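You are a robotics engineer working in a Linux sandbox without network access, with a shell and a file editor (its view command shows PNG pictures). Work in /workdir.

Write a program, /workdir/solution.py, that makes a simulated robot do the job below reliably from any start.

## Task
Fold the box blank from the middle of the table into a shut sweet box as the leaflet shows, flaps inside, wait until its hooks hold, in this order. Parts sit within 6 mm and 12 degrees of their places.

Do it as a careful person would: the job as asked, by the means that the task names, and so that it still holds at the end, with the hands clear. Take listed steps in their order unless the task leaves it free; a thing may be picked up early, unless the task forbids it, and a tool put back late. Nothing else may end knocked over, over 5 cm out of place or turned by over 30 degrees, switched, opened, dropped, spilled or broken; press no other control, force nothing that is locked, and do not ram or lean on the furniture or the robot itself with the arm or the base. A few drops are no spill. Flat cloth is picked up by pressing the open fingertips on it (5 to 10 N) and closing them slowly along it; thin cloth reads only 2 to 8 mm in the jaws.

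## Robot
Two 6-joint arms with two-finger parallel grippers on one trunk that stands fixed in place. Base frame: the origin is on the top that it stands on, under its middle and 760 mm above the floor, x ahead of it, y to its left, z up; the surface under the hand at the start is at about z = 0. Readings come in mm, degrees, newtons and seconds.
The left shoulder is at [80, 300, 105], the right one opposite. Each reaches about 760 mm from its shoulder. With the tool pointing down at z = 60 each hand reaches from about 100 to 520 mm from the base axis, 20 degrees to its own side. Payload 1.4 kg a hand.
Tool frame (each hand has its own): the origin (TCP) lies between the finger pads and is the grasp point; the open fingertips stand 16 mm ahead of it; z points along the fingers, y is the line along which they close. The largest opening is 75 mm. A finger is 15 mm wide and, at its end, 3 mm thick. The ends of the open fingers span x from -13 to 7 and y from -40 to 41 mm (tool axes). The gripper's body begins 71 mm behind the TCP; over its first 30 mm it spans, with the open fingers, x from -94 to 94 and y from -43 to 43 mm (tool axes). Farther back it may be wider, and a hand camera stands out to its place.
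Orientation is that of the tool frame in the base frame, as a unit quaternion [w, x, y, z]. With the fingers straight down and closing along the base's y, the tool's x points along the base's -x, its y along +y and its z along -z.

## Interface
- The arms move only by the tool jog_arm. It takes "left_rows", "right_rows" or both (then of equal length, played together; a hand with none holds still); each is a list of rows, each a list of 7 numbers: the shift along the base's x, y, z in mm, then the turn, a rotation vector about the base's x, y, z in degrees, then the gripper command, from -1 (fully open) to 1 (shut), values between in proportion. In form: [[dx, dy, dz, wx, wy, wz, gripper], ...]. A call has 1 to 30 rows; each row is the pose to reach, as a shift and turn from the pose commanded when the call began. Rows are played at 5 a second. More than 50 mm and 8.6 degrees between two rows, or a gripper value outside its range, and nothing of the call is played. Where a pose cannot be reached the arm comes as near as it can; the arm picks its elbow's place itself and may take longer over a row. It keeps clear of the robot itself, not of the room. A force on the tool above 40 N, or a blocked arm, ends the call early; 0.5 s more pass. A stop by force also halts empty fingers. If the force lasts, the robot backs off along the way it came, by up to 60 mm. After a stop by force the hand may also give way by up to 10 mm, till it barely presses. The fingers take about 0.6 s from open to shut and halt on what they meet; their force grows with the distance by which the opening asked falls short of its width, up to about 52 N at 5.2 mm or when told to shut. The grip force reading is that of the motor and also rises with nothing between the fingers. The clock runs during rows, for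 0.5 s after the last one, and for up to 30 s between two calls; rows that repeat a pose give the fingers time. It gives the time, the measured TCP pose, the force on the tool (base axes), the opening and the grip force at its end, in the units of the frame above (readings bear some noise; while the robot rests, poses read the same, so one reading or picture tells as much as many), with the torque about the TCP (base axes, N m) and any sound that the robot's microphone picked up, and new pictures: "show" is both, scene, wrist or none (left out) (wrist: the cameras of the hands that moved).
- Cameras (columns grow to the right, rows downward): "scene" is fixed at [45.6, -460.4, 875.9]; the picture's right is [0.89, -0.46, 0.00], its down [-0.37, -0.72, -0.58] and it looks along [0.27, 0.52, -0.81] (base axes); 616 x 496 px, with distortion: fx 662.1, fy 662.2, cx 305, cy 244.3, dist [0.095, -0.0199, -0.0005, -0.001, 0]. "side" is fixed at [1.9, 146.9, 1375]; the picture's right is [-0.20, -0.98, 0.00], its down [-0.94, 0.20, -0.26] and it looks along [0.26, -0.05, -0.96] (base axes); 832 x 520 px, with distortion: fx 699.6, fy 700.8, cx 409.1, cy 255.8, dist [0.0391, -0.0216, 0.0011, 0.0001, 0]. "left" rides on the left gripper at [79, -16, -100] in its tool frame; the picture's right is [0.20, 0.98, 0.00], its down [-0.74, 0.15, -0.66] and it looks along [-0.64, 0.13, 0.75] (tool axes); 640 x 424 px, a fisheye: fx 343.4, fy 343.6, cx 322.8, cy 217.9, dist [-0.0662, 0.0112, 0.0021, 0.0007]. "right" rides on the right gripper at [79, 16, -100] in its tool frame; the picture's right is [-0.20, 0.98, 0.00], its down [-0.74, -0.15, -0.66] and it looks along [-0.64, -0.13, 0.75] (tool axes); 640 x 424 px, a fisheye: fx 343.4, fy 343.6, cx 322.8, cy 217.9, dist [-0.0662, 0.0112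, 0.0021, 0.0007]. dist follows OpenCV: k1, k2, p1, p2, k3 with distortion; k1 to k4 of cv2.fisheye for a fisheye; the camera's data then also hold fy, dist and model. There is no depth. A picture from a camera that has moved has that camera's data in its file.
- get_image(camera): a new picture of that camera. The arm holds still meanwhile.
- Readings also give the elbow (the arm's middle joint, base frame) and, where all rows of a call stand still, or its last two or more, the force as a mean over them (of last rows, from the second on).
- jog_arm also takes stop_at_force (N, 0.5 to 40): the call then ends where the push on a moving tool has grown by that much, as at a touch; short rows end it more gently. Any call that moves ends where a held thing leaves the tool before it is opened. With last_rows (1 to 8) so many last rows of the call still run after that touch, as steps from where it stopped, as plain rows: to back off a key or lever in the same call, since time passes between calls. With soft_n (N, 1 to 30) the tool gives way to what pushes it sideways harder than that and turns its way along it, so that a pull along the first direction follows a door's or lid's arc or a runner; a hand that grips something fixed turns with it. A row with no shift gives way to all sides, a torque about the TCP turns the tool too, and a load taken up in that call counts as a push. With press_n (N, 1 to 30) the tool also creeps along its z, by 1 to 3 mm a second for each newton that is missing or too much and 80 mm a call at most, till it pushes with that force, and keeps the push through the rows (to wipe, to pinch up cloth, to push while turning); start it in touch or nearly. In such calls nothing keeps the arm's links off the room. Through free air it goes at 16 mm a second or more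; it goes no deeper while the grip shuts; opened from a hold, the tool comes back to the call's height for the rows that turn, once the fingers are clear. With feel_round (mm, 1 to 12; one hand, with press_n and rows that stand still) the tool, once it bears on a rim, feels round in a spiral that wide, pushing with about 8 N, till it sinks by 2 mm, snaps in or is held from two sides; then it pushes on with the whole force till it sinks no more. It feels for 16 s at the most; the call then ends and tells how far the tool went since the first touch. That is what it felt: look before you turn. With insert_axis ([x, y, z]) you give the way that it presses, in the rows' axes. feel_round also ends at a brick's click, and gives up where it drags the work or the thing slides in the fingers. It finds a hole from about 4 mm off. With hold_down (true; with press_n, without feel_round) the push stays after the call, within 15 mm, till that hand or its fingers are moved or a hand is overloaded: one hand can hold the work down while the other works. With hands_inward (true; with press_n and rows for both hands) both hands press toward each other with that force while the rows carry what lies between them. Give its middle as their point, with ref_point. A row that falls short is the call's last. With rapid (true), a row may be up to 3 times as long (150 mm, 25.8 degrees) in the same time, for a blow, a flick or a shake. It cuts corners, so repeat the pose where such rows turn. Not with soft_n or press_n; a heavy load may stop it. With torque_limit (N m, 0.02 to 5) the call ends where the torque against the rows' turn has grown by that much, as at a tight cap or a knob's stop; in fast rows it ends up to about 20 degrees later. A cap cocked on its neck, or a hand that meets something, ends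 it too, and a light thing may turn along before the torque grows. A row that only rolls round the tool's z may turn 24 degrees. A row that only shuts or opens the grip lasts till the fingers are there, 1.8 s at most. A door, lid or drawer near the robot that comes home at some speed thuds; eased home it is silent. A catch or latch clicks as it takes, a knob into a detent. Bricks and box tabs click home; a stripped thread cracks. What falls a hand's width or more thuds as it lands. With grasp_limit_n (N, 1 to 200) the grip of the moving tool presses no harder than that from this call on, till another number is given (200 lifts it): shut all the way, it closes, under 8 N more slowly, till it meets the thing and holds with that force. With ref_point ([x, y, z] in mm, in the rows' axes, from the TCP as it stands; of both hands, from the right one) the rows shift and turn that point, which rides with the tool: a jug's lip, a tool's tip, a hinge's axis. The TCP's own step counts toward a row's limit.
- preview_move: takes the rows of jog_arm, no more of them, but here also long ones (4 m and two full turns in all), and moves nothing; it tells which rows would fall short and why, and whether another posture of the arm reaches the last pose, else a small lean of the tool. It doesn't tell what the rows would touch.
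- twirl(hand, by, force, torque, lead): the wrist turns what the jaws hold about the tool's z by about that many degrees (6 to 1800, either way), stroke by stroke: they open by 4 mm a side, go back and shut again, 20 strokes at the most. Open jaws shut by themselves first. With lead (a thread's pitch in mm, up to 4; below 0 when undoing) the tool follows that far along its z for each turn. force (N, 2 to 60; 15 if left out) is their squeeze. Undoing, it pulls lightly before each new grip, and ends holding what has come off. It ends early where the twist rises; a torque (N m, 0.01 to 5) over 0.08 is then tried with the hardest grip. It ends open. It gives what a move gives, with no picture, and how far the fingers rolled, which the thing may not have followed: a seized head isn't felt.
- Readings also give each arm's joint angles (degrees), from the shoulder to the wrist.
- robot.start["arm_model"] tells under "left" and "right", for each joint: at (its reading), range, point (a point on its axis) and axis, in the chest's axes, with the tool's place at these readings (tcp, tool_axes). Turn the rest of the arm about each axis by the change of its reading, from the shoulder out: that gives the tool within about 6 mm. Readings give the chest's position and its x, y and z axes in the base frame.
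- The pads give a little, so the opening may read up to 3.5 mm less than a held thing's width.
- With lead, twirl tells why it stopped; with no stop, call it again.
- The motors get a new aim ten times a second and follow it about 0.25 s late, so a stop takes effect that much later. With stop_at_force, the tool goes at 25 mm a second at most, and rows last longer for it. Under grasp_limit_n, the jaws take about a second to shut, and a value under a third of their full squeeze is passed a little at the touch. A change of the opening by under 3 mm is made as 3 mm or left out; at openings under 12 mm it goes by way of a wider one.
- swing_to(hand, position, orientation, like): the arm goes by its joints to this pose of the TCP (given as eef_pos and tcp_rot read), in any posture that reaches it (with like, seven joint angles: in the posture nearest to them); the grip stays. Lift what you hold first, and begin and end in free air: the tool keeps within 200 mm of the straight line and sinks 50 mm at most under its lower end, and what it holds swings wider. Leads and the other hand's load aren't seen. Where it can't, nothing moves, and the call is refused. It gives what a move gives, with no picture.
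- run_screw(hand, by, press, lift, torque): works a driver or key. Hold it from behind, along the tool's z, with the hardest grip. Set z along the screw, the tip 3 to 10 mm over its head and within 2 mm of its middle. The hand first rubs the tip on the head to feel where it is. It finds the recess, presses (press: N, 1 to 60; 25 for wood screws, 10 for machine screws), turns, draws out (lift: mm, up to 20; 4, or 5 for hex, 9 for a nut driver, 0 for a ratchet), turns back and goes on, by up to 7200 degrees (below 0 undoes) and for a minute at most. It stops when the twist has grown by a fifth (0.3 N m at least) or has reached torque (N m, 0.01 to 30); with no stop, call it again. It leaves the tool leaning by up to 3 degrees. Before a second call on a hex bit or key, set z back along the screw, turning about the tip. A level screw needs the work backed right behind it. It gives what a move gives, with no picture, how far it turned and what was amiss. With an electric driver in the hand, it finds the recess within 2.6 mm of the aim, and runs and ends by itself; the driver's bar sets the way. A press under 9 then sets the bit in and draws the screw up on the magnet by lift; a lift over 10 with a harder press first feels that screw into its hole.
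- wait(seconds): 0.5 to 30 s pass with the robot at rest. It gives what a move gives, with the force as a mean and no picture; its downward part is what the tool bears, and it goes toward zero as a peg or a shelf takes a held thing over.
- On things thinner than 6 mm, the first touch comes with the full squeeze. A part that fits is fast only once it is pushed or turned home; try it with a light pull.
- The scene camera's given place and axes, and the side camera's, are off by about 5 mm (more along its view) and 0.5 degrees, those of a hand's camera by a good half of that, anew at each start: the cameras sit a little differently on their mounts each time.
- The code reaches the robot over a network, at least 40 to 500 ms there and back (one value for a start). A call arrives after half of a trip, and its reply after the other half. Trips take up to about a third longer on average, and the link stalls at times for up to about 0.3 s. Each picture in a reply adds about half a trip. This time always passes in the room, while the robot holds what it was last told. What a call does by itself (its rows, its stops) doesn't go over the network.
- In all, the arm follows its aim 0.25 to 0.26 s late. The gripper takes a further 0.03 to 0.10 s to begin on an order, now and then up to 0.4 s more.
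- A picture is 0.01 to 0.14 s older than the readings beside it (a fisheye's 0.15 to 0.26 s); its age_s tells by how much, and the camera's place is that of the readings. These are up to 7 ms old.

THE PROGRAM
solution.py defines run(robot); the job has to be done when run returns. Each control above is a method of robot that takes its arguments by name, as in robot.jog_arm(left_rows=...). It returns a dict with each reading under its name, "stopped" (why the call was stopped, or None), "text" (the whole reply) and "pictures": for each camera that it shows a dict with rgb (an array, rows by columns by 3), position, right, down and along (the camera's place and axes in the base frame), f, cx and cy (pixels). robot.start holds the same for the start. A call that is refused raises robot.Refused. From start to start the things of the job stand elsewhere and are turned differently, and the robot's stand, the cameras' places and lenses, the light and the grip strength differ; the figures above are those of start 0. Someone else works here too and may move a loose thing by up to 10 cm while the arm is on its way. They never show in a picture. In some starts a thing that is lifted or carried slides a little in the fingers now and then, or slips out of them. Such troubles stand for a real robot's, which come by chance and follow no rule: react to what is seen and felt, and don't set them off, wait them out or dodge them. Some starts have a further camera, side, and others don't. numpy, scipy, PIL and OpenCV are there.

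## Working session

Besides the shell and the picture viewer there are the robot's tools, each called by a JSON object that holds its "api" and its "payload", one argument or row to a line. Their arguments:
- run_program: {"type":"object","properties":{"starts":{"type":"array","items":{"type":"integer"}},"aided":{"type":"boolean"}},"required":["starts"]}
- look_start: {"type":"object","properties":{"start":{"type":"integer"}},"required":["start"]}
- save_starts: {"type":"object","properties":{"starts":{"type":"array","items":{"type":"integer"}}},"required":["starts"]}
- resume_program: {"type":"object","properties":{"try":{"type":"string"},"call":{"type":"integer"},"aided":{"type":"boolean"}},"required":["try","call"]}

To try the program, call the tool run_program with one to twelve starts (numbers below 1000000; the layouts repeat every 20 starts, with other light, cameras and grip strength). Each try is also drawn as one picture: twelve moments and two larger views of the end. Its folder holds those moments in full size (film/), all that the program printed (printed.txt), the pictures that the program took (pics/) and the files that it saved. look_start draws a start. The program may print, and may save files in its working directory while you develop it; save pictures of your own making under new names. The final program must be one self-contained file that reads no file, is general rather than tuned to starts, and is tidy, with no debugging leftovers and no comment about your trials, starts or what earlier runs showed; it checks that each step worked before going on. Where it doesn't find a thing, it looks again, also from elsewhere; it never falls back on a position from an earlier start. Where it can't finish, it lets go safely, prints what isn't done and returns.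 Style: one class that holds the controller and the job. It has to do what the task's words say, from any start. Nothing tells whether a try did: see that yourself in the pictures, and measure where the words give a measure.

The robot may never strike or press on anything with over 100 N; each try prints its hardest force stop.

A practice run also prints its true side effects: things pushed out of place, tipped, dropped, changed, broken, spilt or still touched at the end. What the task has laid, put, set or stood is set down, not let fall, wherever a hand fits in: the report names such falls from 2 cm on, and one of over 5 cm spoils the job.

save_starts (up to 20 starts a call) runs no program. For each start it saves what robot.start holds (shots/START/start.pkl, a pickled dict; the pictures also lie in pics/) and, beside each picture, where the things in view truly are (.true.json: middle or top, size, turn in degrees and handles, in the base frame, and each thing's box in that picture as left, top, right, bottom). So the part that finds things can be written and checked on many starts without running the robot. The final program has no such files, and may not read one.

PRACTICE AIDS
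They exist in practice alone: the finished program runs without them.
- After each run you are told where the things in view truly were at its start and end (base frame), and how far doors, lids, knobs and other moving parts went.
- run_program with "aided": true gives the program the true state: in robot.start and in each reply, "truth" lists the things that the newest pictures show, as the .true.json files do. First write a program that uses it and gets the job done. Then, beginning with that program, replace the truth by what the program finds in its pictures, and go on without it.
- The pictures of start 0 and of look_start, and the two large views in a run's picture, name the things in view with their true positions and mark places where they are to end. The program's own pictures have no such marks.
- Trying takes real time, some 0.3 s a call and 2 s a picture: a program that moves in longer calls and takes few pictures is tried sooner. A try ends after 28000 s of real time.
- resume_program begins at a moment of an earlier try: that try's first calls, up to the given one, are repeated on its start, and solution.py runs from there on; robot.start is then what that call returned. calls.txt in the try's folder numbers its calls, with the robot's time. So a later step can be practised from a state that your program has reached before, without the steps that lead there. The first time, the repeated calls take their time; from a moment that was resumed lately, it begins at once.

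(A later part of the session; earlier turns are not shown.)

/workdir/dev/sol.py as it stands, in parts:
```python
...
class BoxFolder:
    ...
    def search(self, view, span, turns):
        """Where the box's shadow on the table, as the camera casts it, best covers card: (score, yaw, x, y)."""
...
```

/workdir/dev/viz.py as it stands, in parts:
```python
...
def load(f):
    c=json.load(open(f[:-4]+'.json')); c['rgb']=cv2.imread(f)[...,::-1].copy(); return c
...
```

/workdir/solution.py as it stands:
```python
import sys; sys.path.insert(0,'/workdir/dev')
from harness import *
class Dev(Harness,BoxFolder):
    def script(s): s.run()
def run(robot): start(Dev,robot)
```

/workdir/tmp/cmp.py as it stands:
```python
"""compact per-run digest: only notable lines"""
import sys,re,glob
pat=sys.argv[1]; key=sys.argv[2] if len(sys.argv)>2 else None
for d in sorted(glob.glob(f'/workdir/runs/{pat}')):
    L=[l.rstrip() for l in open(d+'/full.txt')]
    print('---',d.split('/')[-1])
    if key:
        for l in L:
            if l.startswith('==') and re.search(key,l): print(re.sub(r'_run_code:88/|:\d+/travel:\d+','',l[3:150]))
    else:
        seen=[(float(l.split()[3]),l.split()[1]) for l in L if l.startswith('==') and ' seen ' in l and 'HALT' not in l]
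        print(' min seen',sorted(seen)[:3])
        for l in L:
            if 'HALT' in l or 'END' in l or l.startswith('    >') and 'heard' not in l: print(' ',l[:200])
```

{"api": "run_program", "payload": {
  "starts": [902,905,908,911,914,917,920,923],
  "aided": true
}}

```text
start 902: the program ran to its end; ended at 536 s after 245 calls; force stops 0; side effects: none; picture: runs/066_start902/film.png
truly, at the start (base frame, mm): box blank middle [340.0, -10.0, 1.0], turned -81.0 degrees; far lid corner tab middle [409.0, 224.0, 14.0], turned to 16.0 degrees (shut 90.0, open 0.0); far front hook tab middle [476.0, 342.0, 26.0], turned to 20.0 degrees (shut 90.0, open 0.0); far front hook tab middle [405.0, 400.0, 12.0], turned to -0.0 degrees (shut 90.0, open 0.0); front wall middle [392.0, 408.0, 20.0], turned to 13.0 degrees (shut 90.0, open 0.0); near lid corner tab middle [384.0, 395.0, 2.0], turned to 0.0 degrees (shut 90.0, open 0.0); near lid corner tab middle [393.0, 399.0, 3.0], turned to 0.0 degrees (shut 90.0, open 0.0); mobile phone middle [361.0, -378.0, 5.0], turned -93.0 degrees; near lid corner tab middle [350.0, 392.0, 1.0], turned to 0.0 degrees (shut 90.0, open 0.0); near lid corner tab middle [387.0, 410.0, 4.0], turned to 0.0 degrees (shut 90.0, open 0.0); tuck flap middle [306.0, 210.0, 9.0], turned to 34.0 degrees (shut 90.0, open 0.0); far lid side flap middle [417.0, 161.0, 11.0], turned to 33.9 degrees (shut 90.0, open 0.0); far end wall middle [528.0, 396.0, 25.0], turned to 22.0 degrees (shut 90.0, open 0.0); front wall middle [372.0, 462.0, 14.0], turned to -0.0 degrees (shut 90.0, open 0.0); box blank middle [442.0, 468.0, 16.0], turned -130.0 degrees; lid middle [316.0, 145.0, 1.0], turned to 1.0 degrees (shut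 90.0, open 0.0)
truly, at the end (base frame, mm): box blank middle [272.0, -24.0, 1.0], turned 177.0 degrees; far front hook tab middle [476.0, 342.0, 26.0], turned to 20.0 degrees (shut 90.0, open 0.0); mobile phone middle [361.0, -378.0, 5.0], turned -93.0 degrees; front wall middle [392.0, 408.0, 20.0], turned to 13.0 degrees (shut 90.0, open 0.0); far front hook tab middle [405.0, 400.0, 12.0], turned to -0.0 degrees (shut 90.0, open 0.0); near lid corner tab middle [393.0, 399.0, 3.0], turned to 0.0 degrees (shut 90.0, open 0.0); near lid corner tab middle [384.0, 395.0, 2.0], turned to 0.0 degrees (shut 90.0, open 0.0); near lid corner tab middle [387.0, 410.0, 4.0], turned to 0.0 degrees (shut 90.0, open 0.0); near lid corner tab middle [350.0, 392.0, 1.0], turned to 0.0 degrees (shut 90.0, open 0.0); far end wall middle [528.0, 396.0, 25.0], turned to 22.0 degrees (shut 90.0, open 0.0); front wall middle [372.0, 462.0, 14.0], turned to -0.0 degrees (shut 90.0, open 0.0); box blank middle [442.0, 468.0, 16.0], turned -130.0 degrees; near front hook tab middle [314.0, 478.0, 30.0], turned to 36.0 degrees (shut 90.0, open 0.0); front wall middle [333.0, 481.0, 12.0], turned to -0.1 degrees (shut 90.0, open 0.0); tuck flap middle [332.0, 483.0, 3.0], turned to 0.0 degrees (shut 90.0, open 0.0); tuck flap middle [321.0, 478.0, 2.0], turned to 0.0 degrees (shut 90.0, open 0.0)
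truly, parts that move: far lid corner tab turns from 90 (shut) to 0 (open) degrees: 16 at the start, 15 to 116.2 on the way, 89 at the end; far front hook tab turns from 90 (shut) to 0 (open) degrees: 20 at the start, 20 to 20 on the way, 20 at the end; far front hook tab turns from 90 (shut) to 0 (open) degrees: -0 at the start, -0 to -0 on the way, -0 at the end; front wall turns from 90 (shut) to 0 (open) degrees: 13 at the start, 13 to 13 on the way, 13 at the end; near lid corner tab turns from 90 (shut) to 0 (open) degrees: 0 at the start, 0 to 0 on the way, 0 at the end; near lid corner tab turns from 90 (shut) to 0 (open) degrees: 0 at the start, 0 to 0 on the way, 0 at the end; near lid corner tab turns from 90 (shut) to 0 (open) degrees: 0 at the start, 0 to 0 on the way, 0 at the end; near lid corner tab turns from 90 (shut) to 0 (open) degrees: 0 at the start, 0 to 0 on the way, 0 at the end
The box is folded and shut.

start 905: the program ran to its end; ended at 474 s after 245 calls; force stops 0; side effects: none; picture: runs/066_start905/film.png
truly, at the start (base frame, mm): box blank middle [290.0, -10.0, 1.0], turned -81.0 degrees; far front hook tab middle [426.0, 342.0, 26.0], turned to 20.0 degrees (shut 90.0, open 0.0); far lid corner tab middle [359.0, 224.0, 14.0], turned to 16.0 degrees (shut 90.0, open 0.0); far front hook tab middle [355.0, 400.0, 12.0], turned to -0.0 degrees (shut 90.0, open 0.0); far end wall middle [478.0, 396.0, 25.0], turned to 22.0 degrees (shut 90.0, open 0.0); front wall middle [342.0, 408.0, 20.0], turned to 13.0 degrees (shut 90.0, open 0.0); near lid corner tab middle [343.0, 399.0, 3.0], turned to 0.0 degrees (shut 90.0, open 0.0); near lid corner tab middle [334.0, 395.0, 2.0], turned to 0.0 degrees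 (shut 90.0, open 0.0); mobile phone middle [311.0, -378.0, 5.0], turned -93.0 degrees; near lid corner tab middle [337.0, 410.0, 4.0], turned to 0.0 degrees (shut 90.0, open 0.0); far lid side flap middle [367.0, 161.0, 11.0], turned to 33.9 degrees (shut 90.0, open 0.0); near lid corner tab middle [300.0, 392.0, 1.0], turned to 0.0 degrees (shut 90.0, open 0.0); phone side key middle [326.0, -417.0, 5.0], slid to -0.0 (shut 0.0, open 1.0); box blank middle [392.0, 468.0, 16.0], turned -130.0 degrees; tuck flap middle [256.0, 210.0, 9.0], turned to 34.0 degrees (shut 90.0, open 0.0); near lid side flap middle [603.0, -261.0, 139.0], turned to 88.7 degrees (shut 90.0, open 0.0)
truly, at the end (base frame, mm): box blank middle [270.0, -17.0, 1.0], turned 180.0 degrees; far front hook tab middle [426.0, 342.0, 26.0], turned to 20.0 degrees (shut 90.0, open 0.0); far end wall middle [478.0, 396.0, 25.0], turned to 22.0 degrees (shut 90.0, open 0.0); far front hook tab middle [355.0, 400.0, 12.0], turned to -0.0 degrees (shut 90.0, open 0.0); front wall middle [342.0, 408.0, 20.0], turned to 13.0 degrees (shut 90.0, open 0.0); mobile phone middle [311.0, -378.0, 5.0], turned -93.0 degrees; near lid corner tab middle [343.0, 399.0, 3.0], turned to 0.0 degrees (shut 90.0, open 0.0); phone side key middle [326.0, -417.0, 5.0], slid to -0.0 (shut 0.0, open 1.0); near lid corner tab middle [334.0, 395.0, 2.0], turned to 0.0 degrees (shut 90.0, open 0.0); near lid corner tab middle [337.0, 410.0, 4.0], turned to 0.0 degrees (shut 90.0, open 0.0); near lid corner tab middle [300.0, 392.0, 1.0], turned to 0.0 degrees (shut 90.0, open 0.0); box blank middle [392.0, 468.0, 16.0], turned -130.0 degrees; front wall middle [322.0, 462.0, 14.0], turned to -0.0 degrees (shut 90.0, open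 0.0); far back hook tab middle [523.0, 458.0, 23.0], turned to 22.0 degrees (shut 90.0, open 0.0); near lid side flap middle [603.0, -261.0, 139.0], turned to 88.7 degrees (shut 90.0, open 0.0); near lid side flap middle [599.0, -431.0, 138.0], turned to 88.7 degrees (shut 90.0, open 0.0)
truly, parts that move: far front hook tab turns from 90 (shut) to 0 (open) degrees: 20 at the start, 20 to 20 on the way, 20 at the end; far lid corner tab turns from 90 (shut) to 0 (open) degrees: 16 at the start, 15.1 to 115.8 on the way, 89 at the end; far front hook tab turns from 90 (shut) to 0 (open) degrees: -0 at the start, -0 to -0 on the way, -0 at the end; far end wall turns from 90 (shut) to 0 (open) degrees: 22 at the start, 22 to 90.2 on the way, 22 at the end; front wall turns from 90 (shut) to 0 (open) degrees: 13 at the start, 13 to 90.6 on the way, 89.4 at the end; near lid corner tab turns from 90 (shut) to 0 (open) degrees: 0 at the start, 0 to 0 on the way, 0 at the end; near lid corner tab turns from 90 (shut) to 0 (open) degrees: 0 at the start, 0 to 0 on the way, 0 at the end; near lid corner tab turns from 90 (shut) to 0 (open) degrees: 0 at the start, 0 to 0 on the way, 0 at the end
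The box is folded and shut.

start 908: the program ran to its end; ended at 475 s after 245 calls; force stops 0; side effects: none; picture: runs/066_start908/film.png
truly, at the start (base frame, mm): box blank middle [290.0, -110.0, 1.0], turned -81.0 degrees; far front hook tab middle [426.0, 242.0, 26.0], turned to 20.0 degrees (shut 90.0, open 0.0); front wall middle [342.0, 308.0, 20.0], turned to 13.0 degrees (shut 90.0, open 0.0); far front hook tab middle [355.0, 300.0, 12.0], turned to -0.0 degrees (shut 90.0, open 0.0); far end wall middle [478.0, 296.0, 25.0], turned to 22.0 degrees (shut 90.0, open 0.0); box blank middle [392.0, 368.0, 16.0], turned -130.0 degrees; near lid corner tab middle [343.0, 299.0, 3.0], turned to 0.0 degrees (shut 90.0, open 0.0); near lid corner tab middle [337.0, 310.0, 4.0], turned to 0.0 degrees (shut 90.0, open 0.0); near lid corner tab middle [334.0, 295.0, 2.0], turned to 0.0 degrees (shut 90.0, open 0.0); front wall middle [322.0, 362.0, 14.0], turned to -0.0 degrees (shut 90.0, open 0.0); near lid corner tab middle [300.0, 292.0, 1.0], turned to 0.0 degrees (shut 90.0, open 0.0); box blank middle [377.0, 419.0, 15.0], turned -134.0 degrees; far back hook tab middle [523.0, 358.0, 23.0], turned to 22.0 degrees (shut 90.0, open 0.0); far front hook tab middle [406.0, -159.0, 20.0], turned to 10.0 degrees (shut 90.0, open 0.0); back wall middle [443.0, 428.0, 17.0], turned to -0.7 degrees (shut 90.0, open 0.0); far lid side flap middle [558.0, -211.0, 137.0], turned to 88.7 degrees (shut 90.0, open 0.0)
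truly, at the end (base frame, mm): box blank middle [264.0, -8.0, 1.0], turned 177.0 degrees; box blank middle [392.0, 368.0, 16.0], turned -130.0 degrees; front wall middle [342.0, 308.0, 20.0], turned to 13.0 degrees (shut 90.0, open 0.0); far front hook tab middle [355.0, 300.0, 12.0], turned to -0.0 degrees (shut 90.0, open 0.0); far end wall middle [478.0, 296.0, 25.0], turned to 22.0 degrees (shut 90.0, open 0.0); far front hook tab middle [426.0, 242.0, 26.0], turned to 20.0 degrees (shut 90.0, open 0.0); front wall middle [322.0, 362.0, 14.0], turned to -0.0 degrees (shut 90.0, open 0.0); near lid corner tab middle [337.0, 310.0, 4.0], turned to 0.0 degrees (shut 90.0, open 0.0); near lid corner tab middle [343.0, 299.0, 3.0], turned to 0.0 degrees (shut 90.0, open 0.0); box blank middle [377.0, 419.0, 15.0], turned -134.0 degrees; near lid corner tab middle [334.0, 295.0, 2.0], turned to 0.0 degrees (shut 90.0, open 0.0); back wall middle [443.0, 428.0, 17.0], turned to -0.7 degrees (shut 90.0, open 0.0); far back hook tab middle [523.0, 358.0, 23.0], turned to 22.0 degrees (shut 90.0, open 0.0); box blank middle [344.0, 432.0, 14.0], turned -140.0 degrees; near lid corner tab middle [300.0, 292.0, 1.0], turned to 0.0 degrees (shut 90.0, open 0.0); near end wall middle [308.0, 438.0, 29.0], turned to 32.0 degrees (shut 90.0, open 0.0)
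truly, parts that move: far front hook tab turns from 90 (shut) to 0 (open) degrees: 20 at the start, 20 to 20 on the way, 20 at the end; front wall turns from 90 (shut) to 0 (open) degrees: 13 at the start, 13 to 13 on the way, 13 at the end; far front hook tab turns from 90 (shut) to 0 (open) degrees: -0 at the start, -0 to -0 on the way, -0 at the end; far end wall turns from 90 (shut) to 0 (open) degrees: 22 at the start, 22 to 90.7 on the way, 22 at the end; near lid corner tab turns from 90 (shut) to 0 (open) degrees: 0 at the start, 0 to 0 on the way, 0 at the end; near lid corner tab turns from 90 (shut) to 0 (open) degrees: 0 at the start, 0 to 0 on the way, 0 at the end; near lid corner tab turns from 90 (shut) to 0 (open) degrees: 0 at the start, 0 to 0 on the way, 0 at the end; front wall turns from 90 (shut) to 0 (open) degrees: -0 at the start, -0 to -0 on the way, -0 at the end
The box is folded and shut.

start 911: the program ran to its end; ended at 496 s after 245 calls; force stops 0; side effects: none; picture: runs/066_start911/film.png
truly, at the start (base frame, mm): box blank middle [290.0, -10.0, 1.0], turned -81.0 degrees; far front hook tab middle [426.0, 342.0, 26.0], turned to 20.0 degrees (shut 90.0, open 0.0); far lid corner tab middle [359.0, 224.0, 14.0], turned to 16.0 degrees (shut 90.0, open 0.0); far front hook tab middle [355.0, 400.0, 12.0], turned to -0.0 degrees (shut 90.0, open 0.0); far end wall middle [478.0, 396.0, 25.0], turned to 22.0 degrees (shut 90.0, open 0.0); front wall middle [342.0, 408.0, 20.0], turned to 13.0 degrees (shut 90.0, open 0.0); near lid corner tab middle [343.0, 399.0, 3.0], turned to 0.0 degrees (shut 90.0, open 0.0); mobile phone middle [311.0, -378.0, 5.0], turned -93.0 degrees; near lid corner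 tab middle [334.0, 395.0, 2.0], turned to 0.0 degrees (shut 90.0, open 0.0); near lid corner tab middle [337.0, 410.0, 4.0], turned to 0.0 degrees (shut 90.0, open 0.0); far lid side flap middle [367.0, 161.0, 11.0], turned to 33.9 degrees (shut 90.0, open 0.0); near lid corner tab middle [300.0, 392.0, 1.0], turned to 0.0 degrees (shut 90.0, open 0.0); box blank middle [392.0, 468.0, 16.0], turned -130.0 degrees; tuck flap middle [256.0, 210.0, 9.0], turned to 34.0 degrees (shut 90.0, open 0.0); near lid side flap middle [603.0, -261.0, 139.0], turned to 88.7 degrees (shut 90.0, open 0.0); front wall middle [322.0, 462.0, 14.0], turned to -0.0 degrees (shut 90.0, open 0.0)
truly, at the end (base frame, mm): box blank middle [265.0, -7.0, 1.0], turned -179.0 degrees; far front hook tab middle [426.0, 342.0, 26.0], turned to 20.0 degrees (shut 90.0, open 0.0); far front hook tab middle [355.0, 400.0, 12.0], turned to -0.0 degrees (shut 90.0, open 0.0); front wall middle [342.0, 408.0, 20.0], turned to 13.0 degrees (shut 90.0, open 0.0); far end wall middle [478.0, 396.0, 25.0], turned to 22.0 degrees (shut 90.0, open 0.0); near lid corner tab middle [343.0, 399.0, 3.0], turned to 0.0 degrees (shut 90.0, open 0.0); mobile phone middle [311.0, -378.0, 5.0], turned -93.0 degrees; near lid corner tab middle [334.0, 395.0, 2.0], turned to 0.0 degrees (shut 90.0, open 0.0); near lid corner tab middle [337.0, 410.0, 4.0], turned to 0.0 degrees (shut 90.0, open 0.0); near lid corner tab middle [300.0, 392.0, 1.0], turned to 0.0 degrees (shut 90.0, open 0.0); box blank middle [392.0, 468.0, 16.0], turned -130.0 degrees; front wall middle [322.0, 462.0, 14.0], turned to -0.0 degrees (shut 90.0, open 0.0); far back hook tab middle [523.0, 458.0, 23.0], turned to 22.0 degrees (shut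 90.0, open 0.0); near lid side flap middle [603.0, -261.0, 139.0], turned to 88.7 degrees (shut 90.0, open 0.0); near front hook tab middle [264.0, 478.0, 30.0], turned to 36.0 degrees (shut 90.0, open 0.0); front wall middle [283.0, 481.0, 12.0], turned to -0.1 degrees (shut 90.0, open 0.0)
truly, parts that move: far front hook tab turns from 90 (shut) to 0 (open) degrees: 20 at the start, 20 to 20 on the way, 20 at the end; far lid corner tab turns from 90 (shut) to 0 (open) degrees: 16 at the start, 15.1 to 115.8 on the way, 89 at the end; far front hook tab turns from 90 (shut) to 0 (open) degrees: -0 at the start, -0 to -0 on the way, -0 at the end; far end wall turns from 90 (shut) to 0 (open) degrees: 22 at the start, 22 to 90.9 on the way, 22 at the end; front wall turns from 90 (shut) to 0 (open) degrees: 13 at the start, 13 to 13 on the way, 13 at the end; near lid corner tab turns from 90 (shut) to 0 (open) degrees: 0 at the start, 0 to 0 on the way, 0 at the end; near lid corner tab turns from 90 (shut) to 0 (open) degrees: 0 at the start, 0 to 0 on the way, 0 at the end; near lid corner tab turns from 90 (shut) to 0 (open) degrees: 0 at the start, 0 to 0 on the way, 0 at the end
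The box is folded and shut.

start 914: the program ran to its end; ended at 499 s after 255 calls; force stops 0; side effects: none; picture: runs/066_start914/film.png
truly, at the start (base frame, mm): box blank middle [340.0, -10.0, 1.0], turned -81.0 degrees; far lid corner tab middle [409.0, 224.0, 14.0], turned to 16.0 degrees (shut 90.0, open 0.0); far front hook tab middle [476.0, 342.0, 26.0], turned to 20.0 degrees (shut 90.0, open 0.0); mobile phone middle [361.0, -378.0, 5.0], turned -93.0 degrees; front wall middle [392.0, 408.0, 20.0], turned to 13.0 degrees (shut 90.0, open 0.0); far front hook tab middle [405.0, 400.0, 12.0], turned to -0.0 degrees (shut 90.0, open 0.0); near lid corner tab middle [384.0, 395.0, 2.0], turned to 0.0 degrees (shut 90.0, open 0.0); near lid corner tab middle [393.0, 399.0, 3.0], turned to 0.0 degrees (shut 90.0, open 0.0); near lid corner tab middle [350.0, 392.0, 1.0], turned to 0.0 degrees (shut 90.0, open 0.0); near lid corner tab middle [387.0, 410.0, 4.0], turned to 0.0 degrees (shut 90.0, open 0.0); tuck flap middle [306.0, 210.0, 9.0], turned to 34.0 degrees (shut 90.0, open 0.0); far lid side flap middle [417.0, 161.0, 11.0], turned to 33.9 degrees (shut 90.0, open 0.0); far end wall middle [528.0, 396.0, 25.0], turned to 22.0 degrees (shut 90.0, open 0.0); front wall middle [372.0, 462.0, 14.0], turned to -0.0 degrees (shut 90.0, open 0.0); box blank middle [442.0, 468.0, 16.0], turned -130.0 degrees; lid middle [316.0, 145.0, 1.0], turned to 1.0 degrees (shut 90.0, open 0.0)
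truly, at the end (base frame, mm): box blank middle [270.0, -14.0, 1.0], turned -178.0 degrees; far front hook tab middle [476.0, 342.0, 26.0], turned to 20.0 degrees (shut 90.0, open 0.0); front wall middle [392.0, 408.0, 20.0], turned to 13.0 degrees (shut 90.0, open 0.0); far front hook tab middle [405.0, 400.0, 12.0], turned to -0.0 degrees (shut 90.0, open 0.0); mobile phone middle [361.0, -378.0, 5.0], turned -93.0 degrees; near lid corner tab middle [384.0, 395.0, 2.0], turned to 0.0 degrees (shut 90.0, open 0.0); near lid corner tab middle [393.0, 399.0, 3.0], turned to 0.0 degrees (shut 90.0, open 0.0); near lid corner tab middle [387.0, 410.0, 4.0], turned to 0.0 degrees (shut 90.0, open 0.0); near lid corner tab middle [350.0, 392.0, 1.0], turned to 0.0 degrees (shut 90.0, open 0.0); front wall middle [372.0, 462.0, 14.0], turned to -0.0 degrees (shut 90.0, open 0.0); far end wall middle [528.0, 396.0, 25.0], turned to 22.0 degrees (shut 90.0, open 0.0); box blank middle [442.0, 468.0, 16.0], turned -130.0 degrees; near front hook tab middle [314.0, 478.0, 30.0], turned to 36.0 degrees (shut 90.0, open 0.0); front wall middle [333.0, 481.0, 12.0], turned to -0.1 degrees (shut 90.0, open 0.0); tuck flap middle [321.0, 478.0, 2.0], turned to 0.0 degrees (shut 90.0, open 0.0); tuck flap middle [302.0, 484.0, 1.0], turned to 0.0 degrees (shut 90.0, open 0.0)
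truly, parts that move: far lid corner tab turns from 90 (shut) to 0 (open) degrees: 16 at the start, 15 to 116.4 on the way, 89 at the end; far front hook tab turns from 90 (shut) to 0 (open) degrees: 20 at the start, 20 to 20 on the way, 20 at the end; front wall turns from 90 (shut) to 0 (open) degrees: 13 at the start, 13 to 13 on the way, 13 at the end; far front hook tab turns from 90 (shut) to 0 (open) degrees: -0 at the start, -0 to -0 on the way, -0 at the end; near lid corner tab turns from 90 (shut) to 0 (open) degrees: 0 at the start, 0 to 0 on the way, 0 at the end; near lid corner tab turns from 90 (shut) to 0 (open) degrees: 0 at the start, 0 to 0 on the way, 0 at the end; near lid corner tab turns from 90 (shut) to 0 (open) degrees: 0 at the start, 0 to 0 on the way, 0 at the end; near lid corner tab turns from 90 (shut) to 0 (open) degrees: 0 at the start, 0 to 0 on the way, 0 at the end
The box is folded and shut.

start 917: the program ran to its end; ended at 534 s after 245 calls; force stops 0; side effects: none; picture: runs/066_start917/film.png
truly, at the start (base frame, mm): box blank middle [290.0, -10.0, 1.0], turned -81.0 degrees; far front hook tab middle [426.0, 342.0, 26.0], turned to 20.0 degrees (shut 90.0, open 0.0); far lid corner tab middle [359.0, 224.0, 14.0], turned to 16.0 degrees (shut 90.0, open 0.0); far end wall middle [478.0, 396.0, 25.0], turned to 22.0 degrees (shut 90.0, open 0.0); front wall middle [342.0, 408.0, 20.0], turned to 13.0 degrees (shut 90.0, open 0.0); near lid corner tab middle [343.0, 399.0, 3.0], turned to 0.0 degrees (shut 90.0, open 0.0); near lid corner tab middle [334.0, 395.0, 2.0], turned to 0.0 degrees (shut 90.0, open 0.0); far lid side flap middle [367.0, 161.0, 11.0], turned to 33.9 degrees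 (shut 90.0, open 0.0); mobile phone middle [311.0, -378.0, 5.0], turned -93.0 degrees; near lid corner tab middle [300.0, 392.0, 1.0], turned to 0.0 degrees (shut 90.0, open 0.0); tuck flap middle [256.0, 210.0, 9.0], turned to 34.0 degrees (shut 90.0, open 0.0); box blank middle [392.0, 468.0, 16.0], turned -130.0 degrees; front wall middle [322.0, 462.0, 14.0], turned to -0.0 degrees (shut 90.0, open 0.0); near lid side flap middle [603.0, -261.0, 139.0], turned to 88.7 degrees (shut 90.0, open 0.0); far back hook tab middle [523.0, 458.0, 23.0], turned to 22.0 degrees (shut 90.0, open 0.0); far lid side flap middle [616.0, -240.0, 84.0], turned to 88.7 degrees (shut 90.0, open 0.0)
truly, at the end (base frame, mm): box blank middle [294.0, -14.0, 1.0], turned 177.0 degrees; far front hook tab middle [426.0, 342.0, 26.0], turned to 20.0 degrees (shut 90.0, open 0.0); far end wall middle [478.0, 396.0, 25.0], turned to 22.0 degrees (shut 90.0, open 0.0); front wall middle [342.0, 408.0, 20.0], turned to 13.0 degrees (shut 90.0, open 0.0); mobile phone middle [311.0, -378.0, 5.0], turned -93.0 degrees; near lid corner tab middle [334.0, 395.0, 2.0], turned to 0.0 degrees (shut 90.0, open 0.0); phone side key middle [326.0, -417.0, 5.0], slid to -0.0 (shut 0.0, open 1.0); box blank middle [392.0, 468.0, 16.0], turned -130.0 degrees; near lid corner tab middle [300.0, 392.0, 1.0], turned to 0.0 degrees (shut 90.0, open 0.0); near lid side flap middle [603.0, -261.0, 139.0], turned to 88.7 degrees (shut 90.0, open 0.0); far back hook tab middle [523.0, 458.0, 23.0], turned to 22.0 degrees (shut 90.0, open 0.0); front wall middle [322.0, 462.0, 14.0], turned to -0.0 degrees (shut 90.0, open 0.0); far lid side flap middle [616.0, -240.0, 84.0], turned to 88.7 degrees (shut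 90.0, open 0.0); far lid side flap middle [616.0, -332.0, 33.0], turned to 88.7 degrees (shut 90.0, open 0.0); near end wall middle [504.0, 491.0, 1.0], turned to 0.0 degrees (shut 90.0, open 0.0); box blank middle [377.0, 519.0, 15.0], turned -134.0 degrees
truly, parts that move: far front hook tab turns from 90 (shut) to 0 (open) degrees: 20 at the start, 0.7 to 90.6 on the way, 20 at the end; far lid corner tab turns from 90 (shut) to 0 (open) degrees: 16 at the start, 15 to 116.8 on the way, 89 at the end; far end wall turns from 90 (shut) to 0 (open) degrees: 22 at the start, 22 to 90.4 on the way, 22 at the end; front wall turns from 90 (shut) to 0 (open) degrees: 13 at the start, 13 to 13 on the way, 13 at the end; near lid corner tab turns from 90 (shut) to 0 (open) degrees: 0 at the start, 0 to 0 on the way, 0 at the end; near lid corner tab turns from 90 (shut) to 0 (open) degrees: 0 at the start, 0 to 0 on the way, 0 at the end; far lid side flap turns from 90 (shut) to 0 (open) degrees: 33.9 at the start, 33.9 to 33.9 on the way, 33.9 at the end; near lid corner tab turns from 90 (shut) to 0 (open) degrees: 0 at the start, 0 to 0 on the way, 0 at the end
The box is folded and shut.

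start 920: the program ran to its end; ended at 517 s after 245 calls; force stops 0; side effects: none; picture: runs/066_start920/film.png
truly, at the start (base frame, mm): box blank middle [290.0, -10.0, 1.0], turned -81.0 degrees; far front hook tab middle [426.0, 342.0, 26.0], turned to 20.0 degrees (shut 90.0, open 0.0); far lid corner tab middle [359.0, 224.0, 14.0], turned to 16.0 degrees (shut 90.0, open 0.0); far end wall middle [478.0, 396.0, 25.0], turned to 22.0 degrees (shut 90.0, open 0.0); front wall middle [342.0, 408.0, 20.0], turned to 13.0 degrees (shut 90.0, open 0.0); near lid corner tab middle [343.0, 399.0, 3.0], turned to 0.0 degrees (shut 90.0, open 0.0); near lid corner tab middle [334.0, 395.0, 2.0], turned to 0.0 degrees (shut 90.0, open 0.0); near lid corner tab middle [337.0, 410.0, 4.0], turned to 0.0 degrees (shut 90.0, open 0.0); mobile phone middle [311.0, -378.0, 5.0], turned -93.0 degrees; far lid side flap middle [367.0, 161.0, 11.0], turned to 33.9 degrees (shut 90.0, open 0.0); near lid corner tab middle [300.0, 392.0, 1.0], turned to 0.0 degrees (shut 90.0, open 0.0); tuck flap middle [256.0, 210.0, 9.0], turned to 34.0 degrees (shut 90.0, open 0.0); box blank middle [392.0, 468.0, 16.0], turned -130.0 degrees; near lid side flap middle [603.0, -261.0, 139.0], turned to 88.7 degrees (shut 90.0, open 0.0); front wall middle [322.0, 462.0, 14.0], turned to -0.0 degrees (shut 90.0, open 0.0); far back hook tab middle [523.0, 458.0, 23.0], turned to 22.0 degrees (shut 90.0, open 0.0)
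truly, at the end (base frame, mm): box blank middle [261.0, -5.0, 1.0], turned 179.0 degrees; far front hook tab middle [426.0, 342.0, 26.0], turned to 20.0 degrees (shut 90.0, open 0.0); far end wall middle [478.0, 396.0, 25.0], turned to 22.0 degrees (shut 90.0, open 0.0); front wall middle [342.0, 408.0, 20.0], turned to 13.0 degrees (shut 90.0, open 0.0); mobile phone middle [311.0, -378.0, 5.0], turned -93.0 degrees; phone side key middle [326.0, -417.0, 5.0], slid to -0.0 (shut 0.0, open 1.0); near lid corner tab middle [334.0, 395.0, 2.0], turned to 0.0 degrees (shut 90.0, open 0.0); box blank middle [392.0, 468.0, 16.0], turned -130.0 degrees; near lid corner tab middle [300.0, 392.0, 1.0], turned to 0.0 degrees (shut 90.0, open 0.0); front wall middle [322.0, 462.0, 14.0], turned to -0.0 degrees (shut 90.0, open 0.0); far back hook tab middle [523.0, 458.0, 23.0], turned to 22.0 degrees (shut 90.0, open 0.0); near lid side flap middle [603.0, -261.0, 139.0], turned to 88.7 degrees (shut 90.0, open 0.0); box blank middle [377.0, 519.0, 15.0], turned -134.0 degrees; near end wall middle [504.0, 491.0, 1.0], turned to 0.0 degrees (shut 90.0, open 0.0); near front hook tab middle [264.0, 478.0, 30.0], turned to 36.0 degrees (shut 90.0, open 0.0); front wall middle [283.0, 481.0, 12.0], turned to -0.1 degrees (shut 90.0, open 0.0)
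truly, parts that move: far front hook tab turns from 90 (shut) to 0 (open) degrees: 20 at the start, 1 to 90.5 on the way, 20 at the end; far lid corner tab turns from 90 (shut) to 0 (open) degrees: 16 at the start, 15 to 115.8 on the way, 89 at the end; far end wall turns from 90 (shut) to 0 (open) degrees: 22 at the start, 22 to 90.8 on the way, 22 at the end; front wall turns from 90 (shut) to 0 (open) degrees: 13 at the start, 13 to 13 on the way, 13 at the end; near lid corner tab turns from 90 (shut) to 0 (open) degrees: 0 at the start, 0 to 0 on the way, 0 at the end; near lid corner tab turns from 90 (shut) to 0 (open) degrees: 0 at the start, 0 to 0 on the way, 0 at the end; near lid corner tab turns from 90 (shut) to 0 (open) degrees: 0 at the start, 0 to 0 on the way, 0 at the end; far lid side flap turns from 90 (shut) to 0 (open) degrees: 33.9 at the start, 17.8 to 96.1 on the way, 88.6 at the end
The box is folded and shut.

start 923: the program ran to its end; ended at 539 s after 245 calls; force stops 0; side effects: none; picture: runs/066_start923/film.png
truly, at the start (base frame, mm): box blank middle [290.0, -10.0, 1.0], turned -81.0 degrees; far front hook tab middle [426.0, 342.0, 26.0], turned to 20.0 degrees (shut 90.0, open 0.0); far lid corner tab middle [359.0, 224.0, 14.0], turned to 16.0 degrees (shut 90.0, open 0.0); far front hook tab middle [355.0, 400.0, 12.0], turned to -0.0 degrees (shut 90.0, open 0.0); far end wall middle [478.0, 396.0, 25.0], turned to 22.0 degrees (shut 90.0, open 0.0); front wall middle [342.0, 408.0, 20.0], turned to 13.0 degrees (shut 90.0, open 0.0); near lid corner tab middle [343.0, 399.0, 3.0], turned to 0.0 degrees (shut 90.0, open 0.0); near lid corner tab middle [334.0, 395.0, 2.0], turned to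 0.0 degrees (shut 90.0, open 0.0); near lid corner tab middle [337.0, 410.0, 4.0], turned to 0.0 degrees (shut 90.0, open 0.0); mobile phone middle [311.0, -378.0, 5.0], turned -93.0 degrees; far lid side flap middle [367.0, 161.0, 11.0], turned to 33.9 degrees (shut 90.0, open 0.0); near lid corner tab middle [300.0, 392.0, 1.0], turned to 0.0 degrees (shut 90.0, open 0.0); box blank middle [392.0, 468.0, 16.0], turned -130.0 degrees; tuck flap middle [256.0, 210.0, 9.0], turned to 34.0 degrees (shut 90.0, open 0.0); near lid side flap middle [603.0, -261.0, 139.0], turned to 88.7 degrees (shut 90.0, open 0.0); front wall middle [322.0, 462.0, 14.0], turned to -0.0 degrees (shut 90.0, open 0.0)
truly, at the end (base frame, mm): box blank middle [284.0, -9.0, 1.0], turned 179.0 degrees; far front hook tab middle [426.0, 342.0, 26.0], turned to 20.0 degrees (shut 90.0, open 0.0); far end wall middle [478.0, 396.0, 25.0], turned to 22.0 degrees (shut 90.0, open 0.0); far front hook tab middle [355.0, 400.0, 12.0], turned to -0.0 degrees (shut 90.0, open 0.0); front wall middle [342.0, 408.0, 20.0], turned to 13.0 degrees (shut 90.0, open 0.0); near lid corner tab middle [343.0, 399.0, 3.0], turned to 0.0 degrees (shut 90.0, open 0.0); mobile phone middle [311.0, -378.0, 5.0], turned -93.0 degrees; near lid corner tab middle [334.0, 395.0, 2.0], turned to 0.0 degrees (shut 90.0, open 0.0); near lid corner tab middle [337.0, 410.0, 4.0], turned to 0.0 degrees (shut 90.0, open 0.0); phone side key middle [326.0, -417.0, 5.0], slid to -0.0 (shut 0.0, open 1.0); box blank middle [392.0, 468.0, 16.0], turned -130.0 degrees; near lid corner tab middle [300.0, 392.0, 1.0], turned to 0.0 degrees (shut 90.0, open 0.0); near lid side flap middle [603.0, -261.0, 139.0], turned to 88.7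 degrees (shut 90.0, open 0.0); front wall middle [322.0, 462.0, 14.0], turned to -0.0 degrees (shut 90.0, open 0.0); far back hook tab middle [523.0, 458.0, 23.0], turned to 22.0 degrees (shut 90.0, open 0.0); box blank middle [377.0, 519.0, 15.0], turned -134.0 degrees
truly, parts that move: far front hook tab turns from 90 (shut) to 0 (open) degrees: 20 at the start, 20 to 20 on the way, 20 at the end; far lid corner tab turns from 90 (shut) to 0 (open) degrees: 16 at the start, 15 to 116.8 on the way, 89 at the end; far front hook tab turns from 90 (shut) to 0 (open) degrees: -0 at the start, -0 to -0 on the way, -0 at the end; far end wall turns from 90 (shut) to 0 (open) degrees: 22 at the start, 22 to 91.3 on the way, 22 at the end; front wall turns from 90 (shut) to 0 (open) degrees: 13 at the start, 13 to 13 on the way, 13 at the end; near lid corner tab turns from 90 (shut) to 0 (open) degrees: 0 at the start, 0 to 0 on the way, 0 at the end; near lid corner tab turns from 90 (shut) to 0 (open) degrees: 0 at the start, 0 to 0 on the way, 0 at the end; near lid corner tab turns from 90 (shut) to 0 (open) degrees: 0 at the start, 0 to 0 on the way, 0 at the end
The box is folded and shut.
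```

```bash
cd /workdir; python tmp/cmp.py '066*' 'END' | grep END | tr ' ' '\n' | grep = | sort | uniq -c | awk '{printf "%s x%s, ",$2,$1}'; echo; python - <<'E'
import sys,glob,re; sys.path.insert(0,'/workdir/dev')
from replay import *
for d in sorted(glob.glob('/workdir/runs/066*')):
    L=[l for l in open(d+'/full.txt') if l.startswith('== #') and ' t=' in l]
    def st(l): return pickle.load(open(f"{d}/st/{int(l.split()[1][1:])}.pkl",'rb'))['tr']
    S=[st(l) for l in L if re.search(r'fold_side_flaps:\d+ ',l)][-3:-1]
    T=[st(l) for l in L if re.search(r'(tuck_in|bend_tuck_flap):\d+ ',l)][:7]
    print(d[-3:],' > '.join('%.0f/%.0f/%.0f'%(s['lid'],s['sideL'],s['sideR']) for s in S),'||',' | '.join('%.0f %3.0f'%(s['lid'],s['tuck']) for s in T))
E
cp dev/sol.py solution.py; cmp solution.py dev/sol_v9.py && echo same; grep -nE 'open\(|truth|pickle|import (os|sys)|print\(' solution.py; grep -nE '#' solution.py | grep -v -- '-----' | cut -c1-130
```

```text
back=90 x8, bhookL=88 x7, bhookL=89 x1, bhookR=89 x8, cornerL=89 x8, cornerR=89 x8, endL=90 x8, endR=90 x8, fhookL=89 x8, fhookR=20 x1, fhookR=89 x7, front=89 x8, lid=92 x2, lid=93 x6, sideL=89 x8, sideR=89 x8, tuck=85 x7, tuck=86 x1, 
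902 -3/99/99 > 38/95/97 || 58  45 | 58  97 | 58  54 | 57  54 | 59 102 | 79 102 | 78  94
905 -5/99/100 > 37/95/98 || 57  47 | 58  98 | 57  55 | 56  55 | 58 102 | 79 102 | 78  94
908 -3/99/100 > 35/94/96 || 58  46 | 59  91 | 59  52 | 58  51 | 59 102 | 80 102 | 80  95
911 -2/97/105 > 37/96/98 || 58  45 | 58 101 | 56  55 | 56  55 | 60 102 | 79 102 | 78  94
914 -2/95/99 > 41/95/94 || 58  45 | 57  92 | 56  51 | 56  54 | 57 102 | 76 102 | 76  95
917 -4/97/99 > 43/94/95 || 58  47 | 58  99 | 57  55 | 57  55 | 59 102 | 78 102 | 78  94
920 -3/98/98 > 38/95/96 || 58  47 | 59  98 | 58  54 | 57  54 | 57 102 | 77 102 | 77  95
923 -4/99/100 > 37/96/97 || 57  48 | 58 100 | 56  55 | 56  55 | 56 102 | 79 102 | 78  94
same
1322:                print('The box is folded and shut.')
1325:                print(f'Could not {names[self.done]}: {trouble}.')
1327:        print('Not done:', ', '.join(names[self.done:]) + '.')
129:# Box axes: u along the floor, v toward the lid, z up. The end at +u is "R", that at -u is "L".
130:# A panel is (parent, point on its crease, outward direction, outline) on the flat blank.
231:HOME = np.array([-90.0, 270, -15])  # yaw, x and y at which both hands reach all creases
232:TRUNK = 25  # the radius of the robot's trunk
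233:FAR = 520  # the leaflet and the finished boxes stand beyond this x
234:UPRIGHT = 10  # the lid's angle up to which the side flaps clear the end walls
235:HOOKED, FLAPS_IN = 3, 7  # so many steps are done when all hooks hold, and when the side flaps are in
263:# The estimated state: the box's tilts, yaw and place; its crease angles; for each arm its joint offsets,
264:# the shift and tilt of its base and the mount of its camera.
915:        # Without a camera to spot it first, the box is looked for where it was seen last.
927:        # Once the lid is well down, the end walls hide the side flaps and keep them in.
1027:        # Halfway up, the wrist needs another hold; the flap rests in the barely open jaws meanwhile.
1033:        # Drawn forward and down, the back wall bears on the end wall's edge and the floor on the table.
```

```bash
cd /workdir; cmp solution.py dev/sol.py && echo same; cmp solution.py dev/sol_v9.py && echo same9; wc -l solution.py; python -c "import ast;ast.parse(open('solution.py').read())"; cat tmp/ends.py; ls | head -30
```

```text
same
same9
1331 solution.py
import sys,glob,cv2,numpy as np
ims=[]
for d in [d for p in sys.argv[1:] for d in sorted(glob.glob('runs/'+p))]:
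    row=[]
    for f in sorted(glob.glob(d+'/pics/*.png'))[-4:]:
        im=cv2.imread(f)[10:290,130:510]; g=np.log(.5)/np.log(np.clip(im.mean()/255,.1,.5))
        row.append((255*(im/255)**g).astype(np.uint8))
    row=np.hstack(row); cv2.putText(row,d.split('start')[1],(4,24),0,.8,(0,255,255),2); ims.append(row)
cv2.imwrite('tmp/m.png',np.vstack(ims))
dev
pics
runs
shots
solution.py
start0
tmp
```

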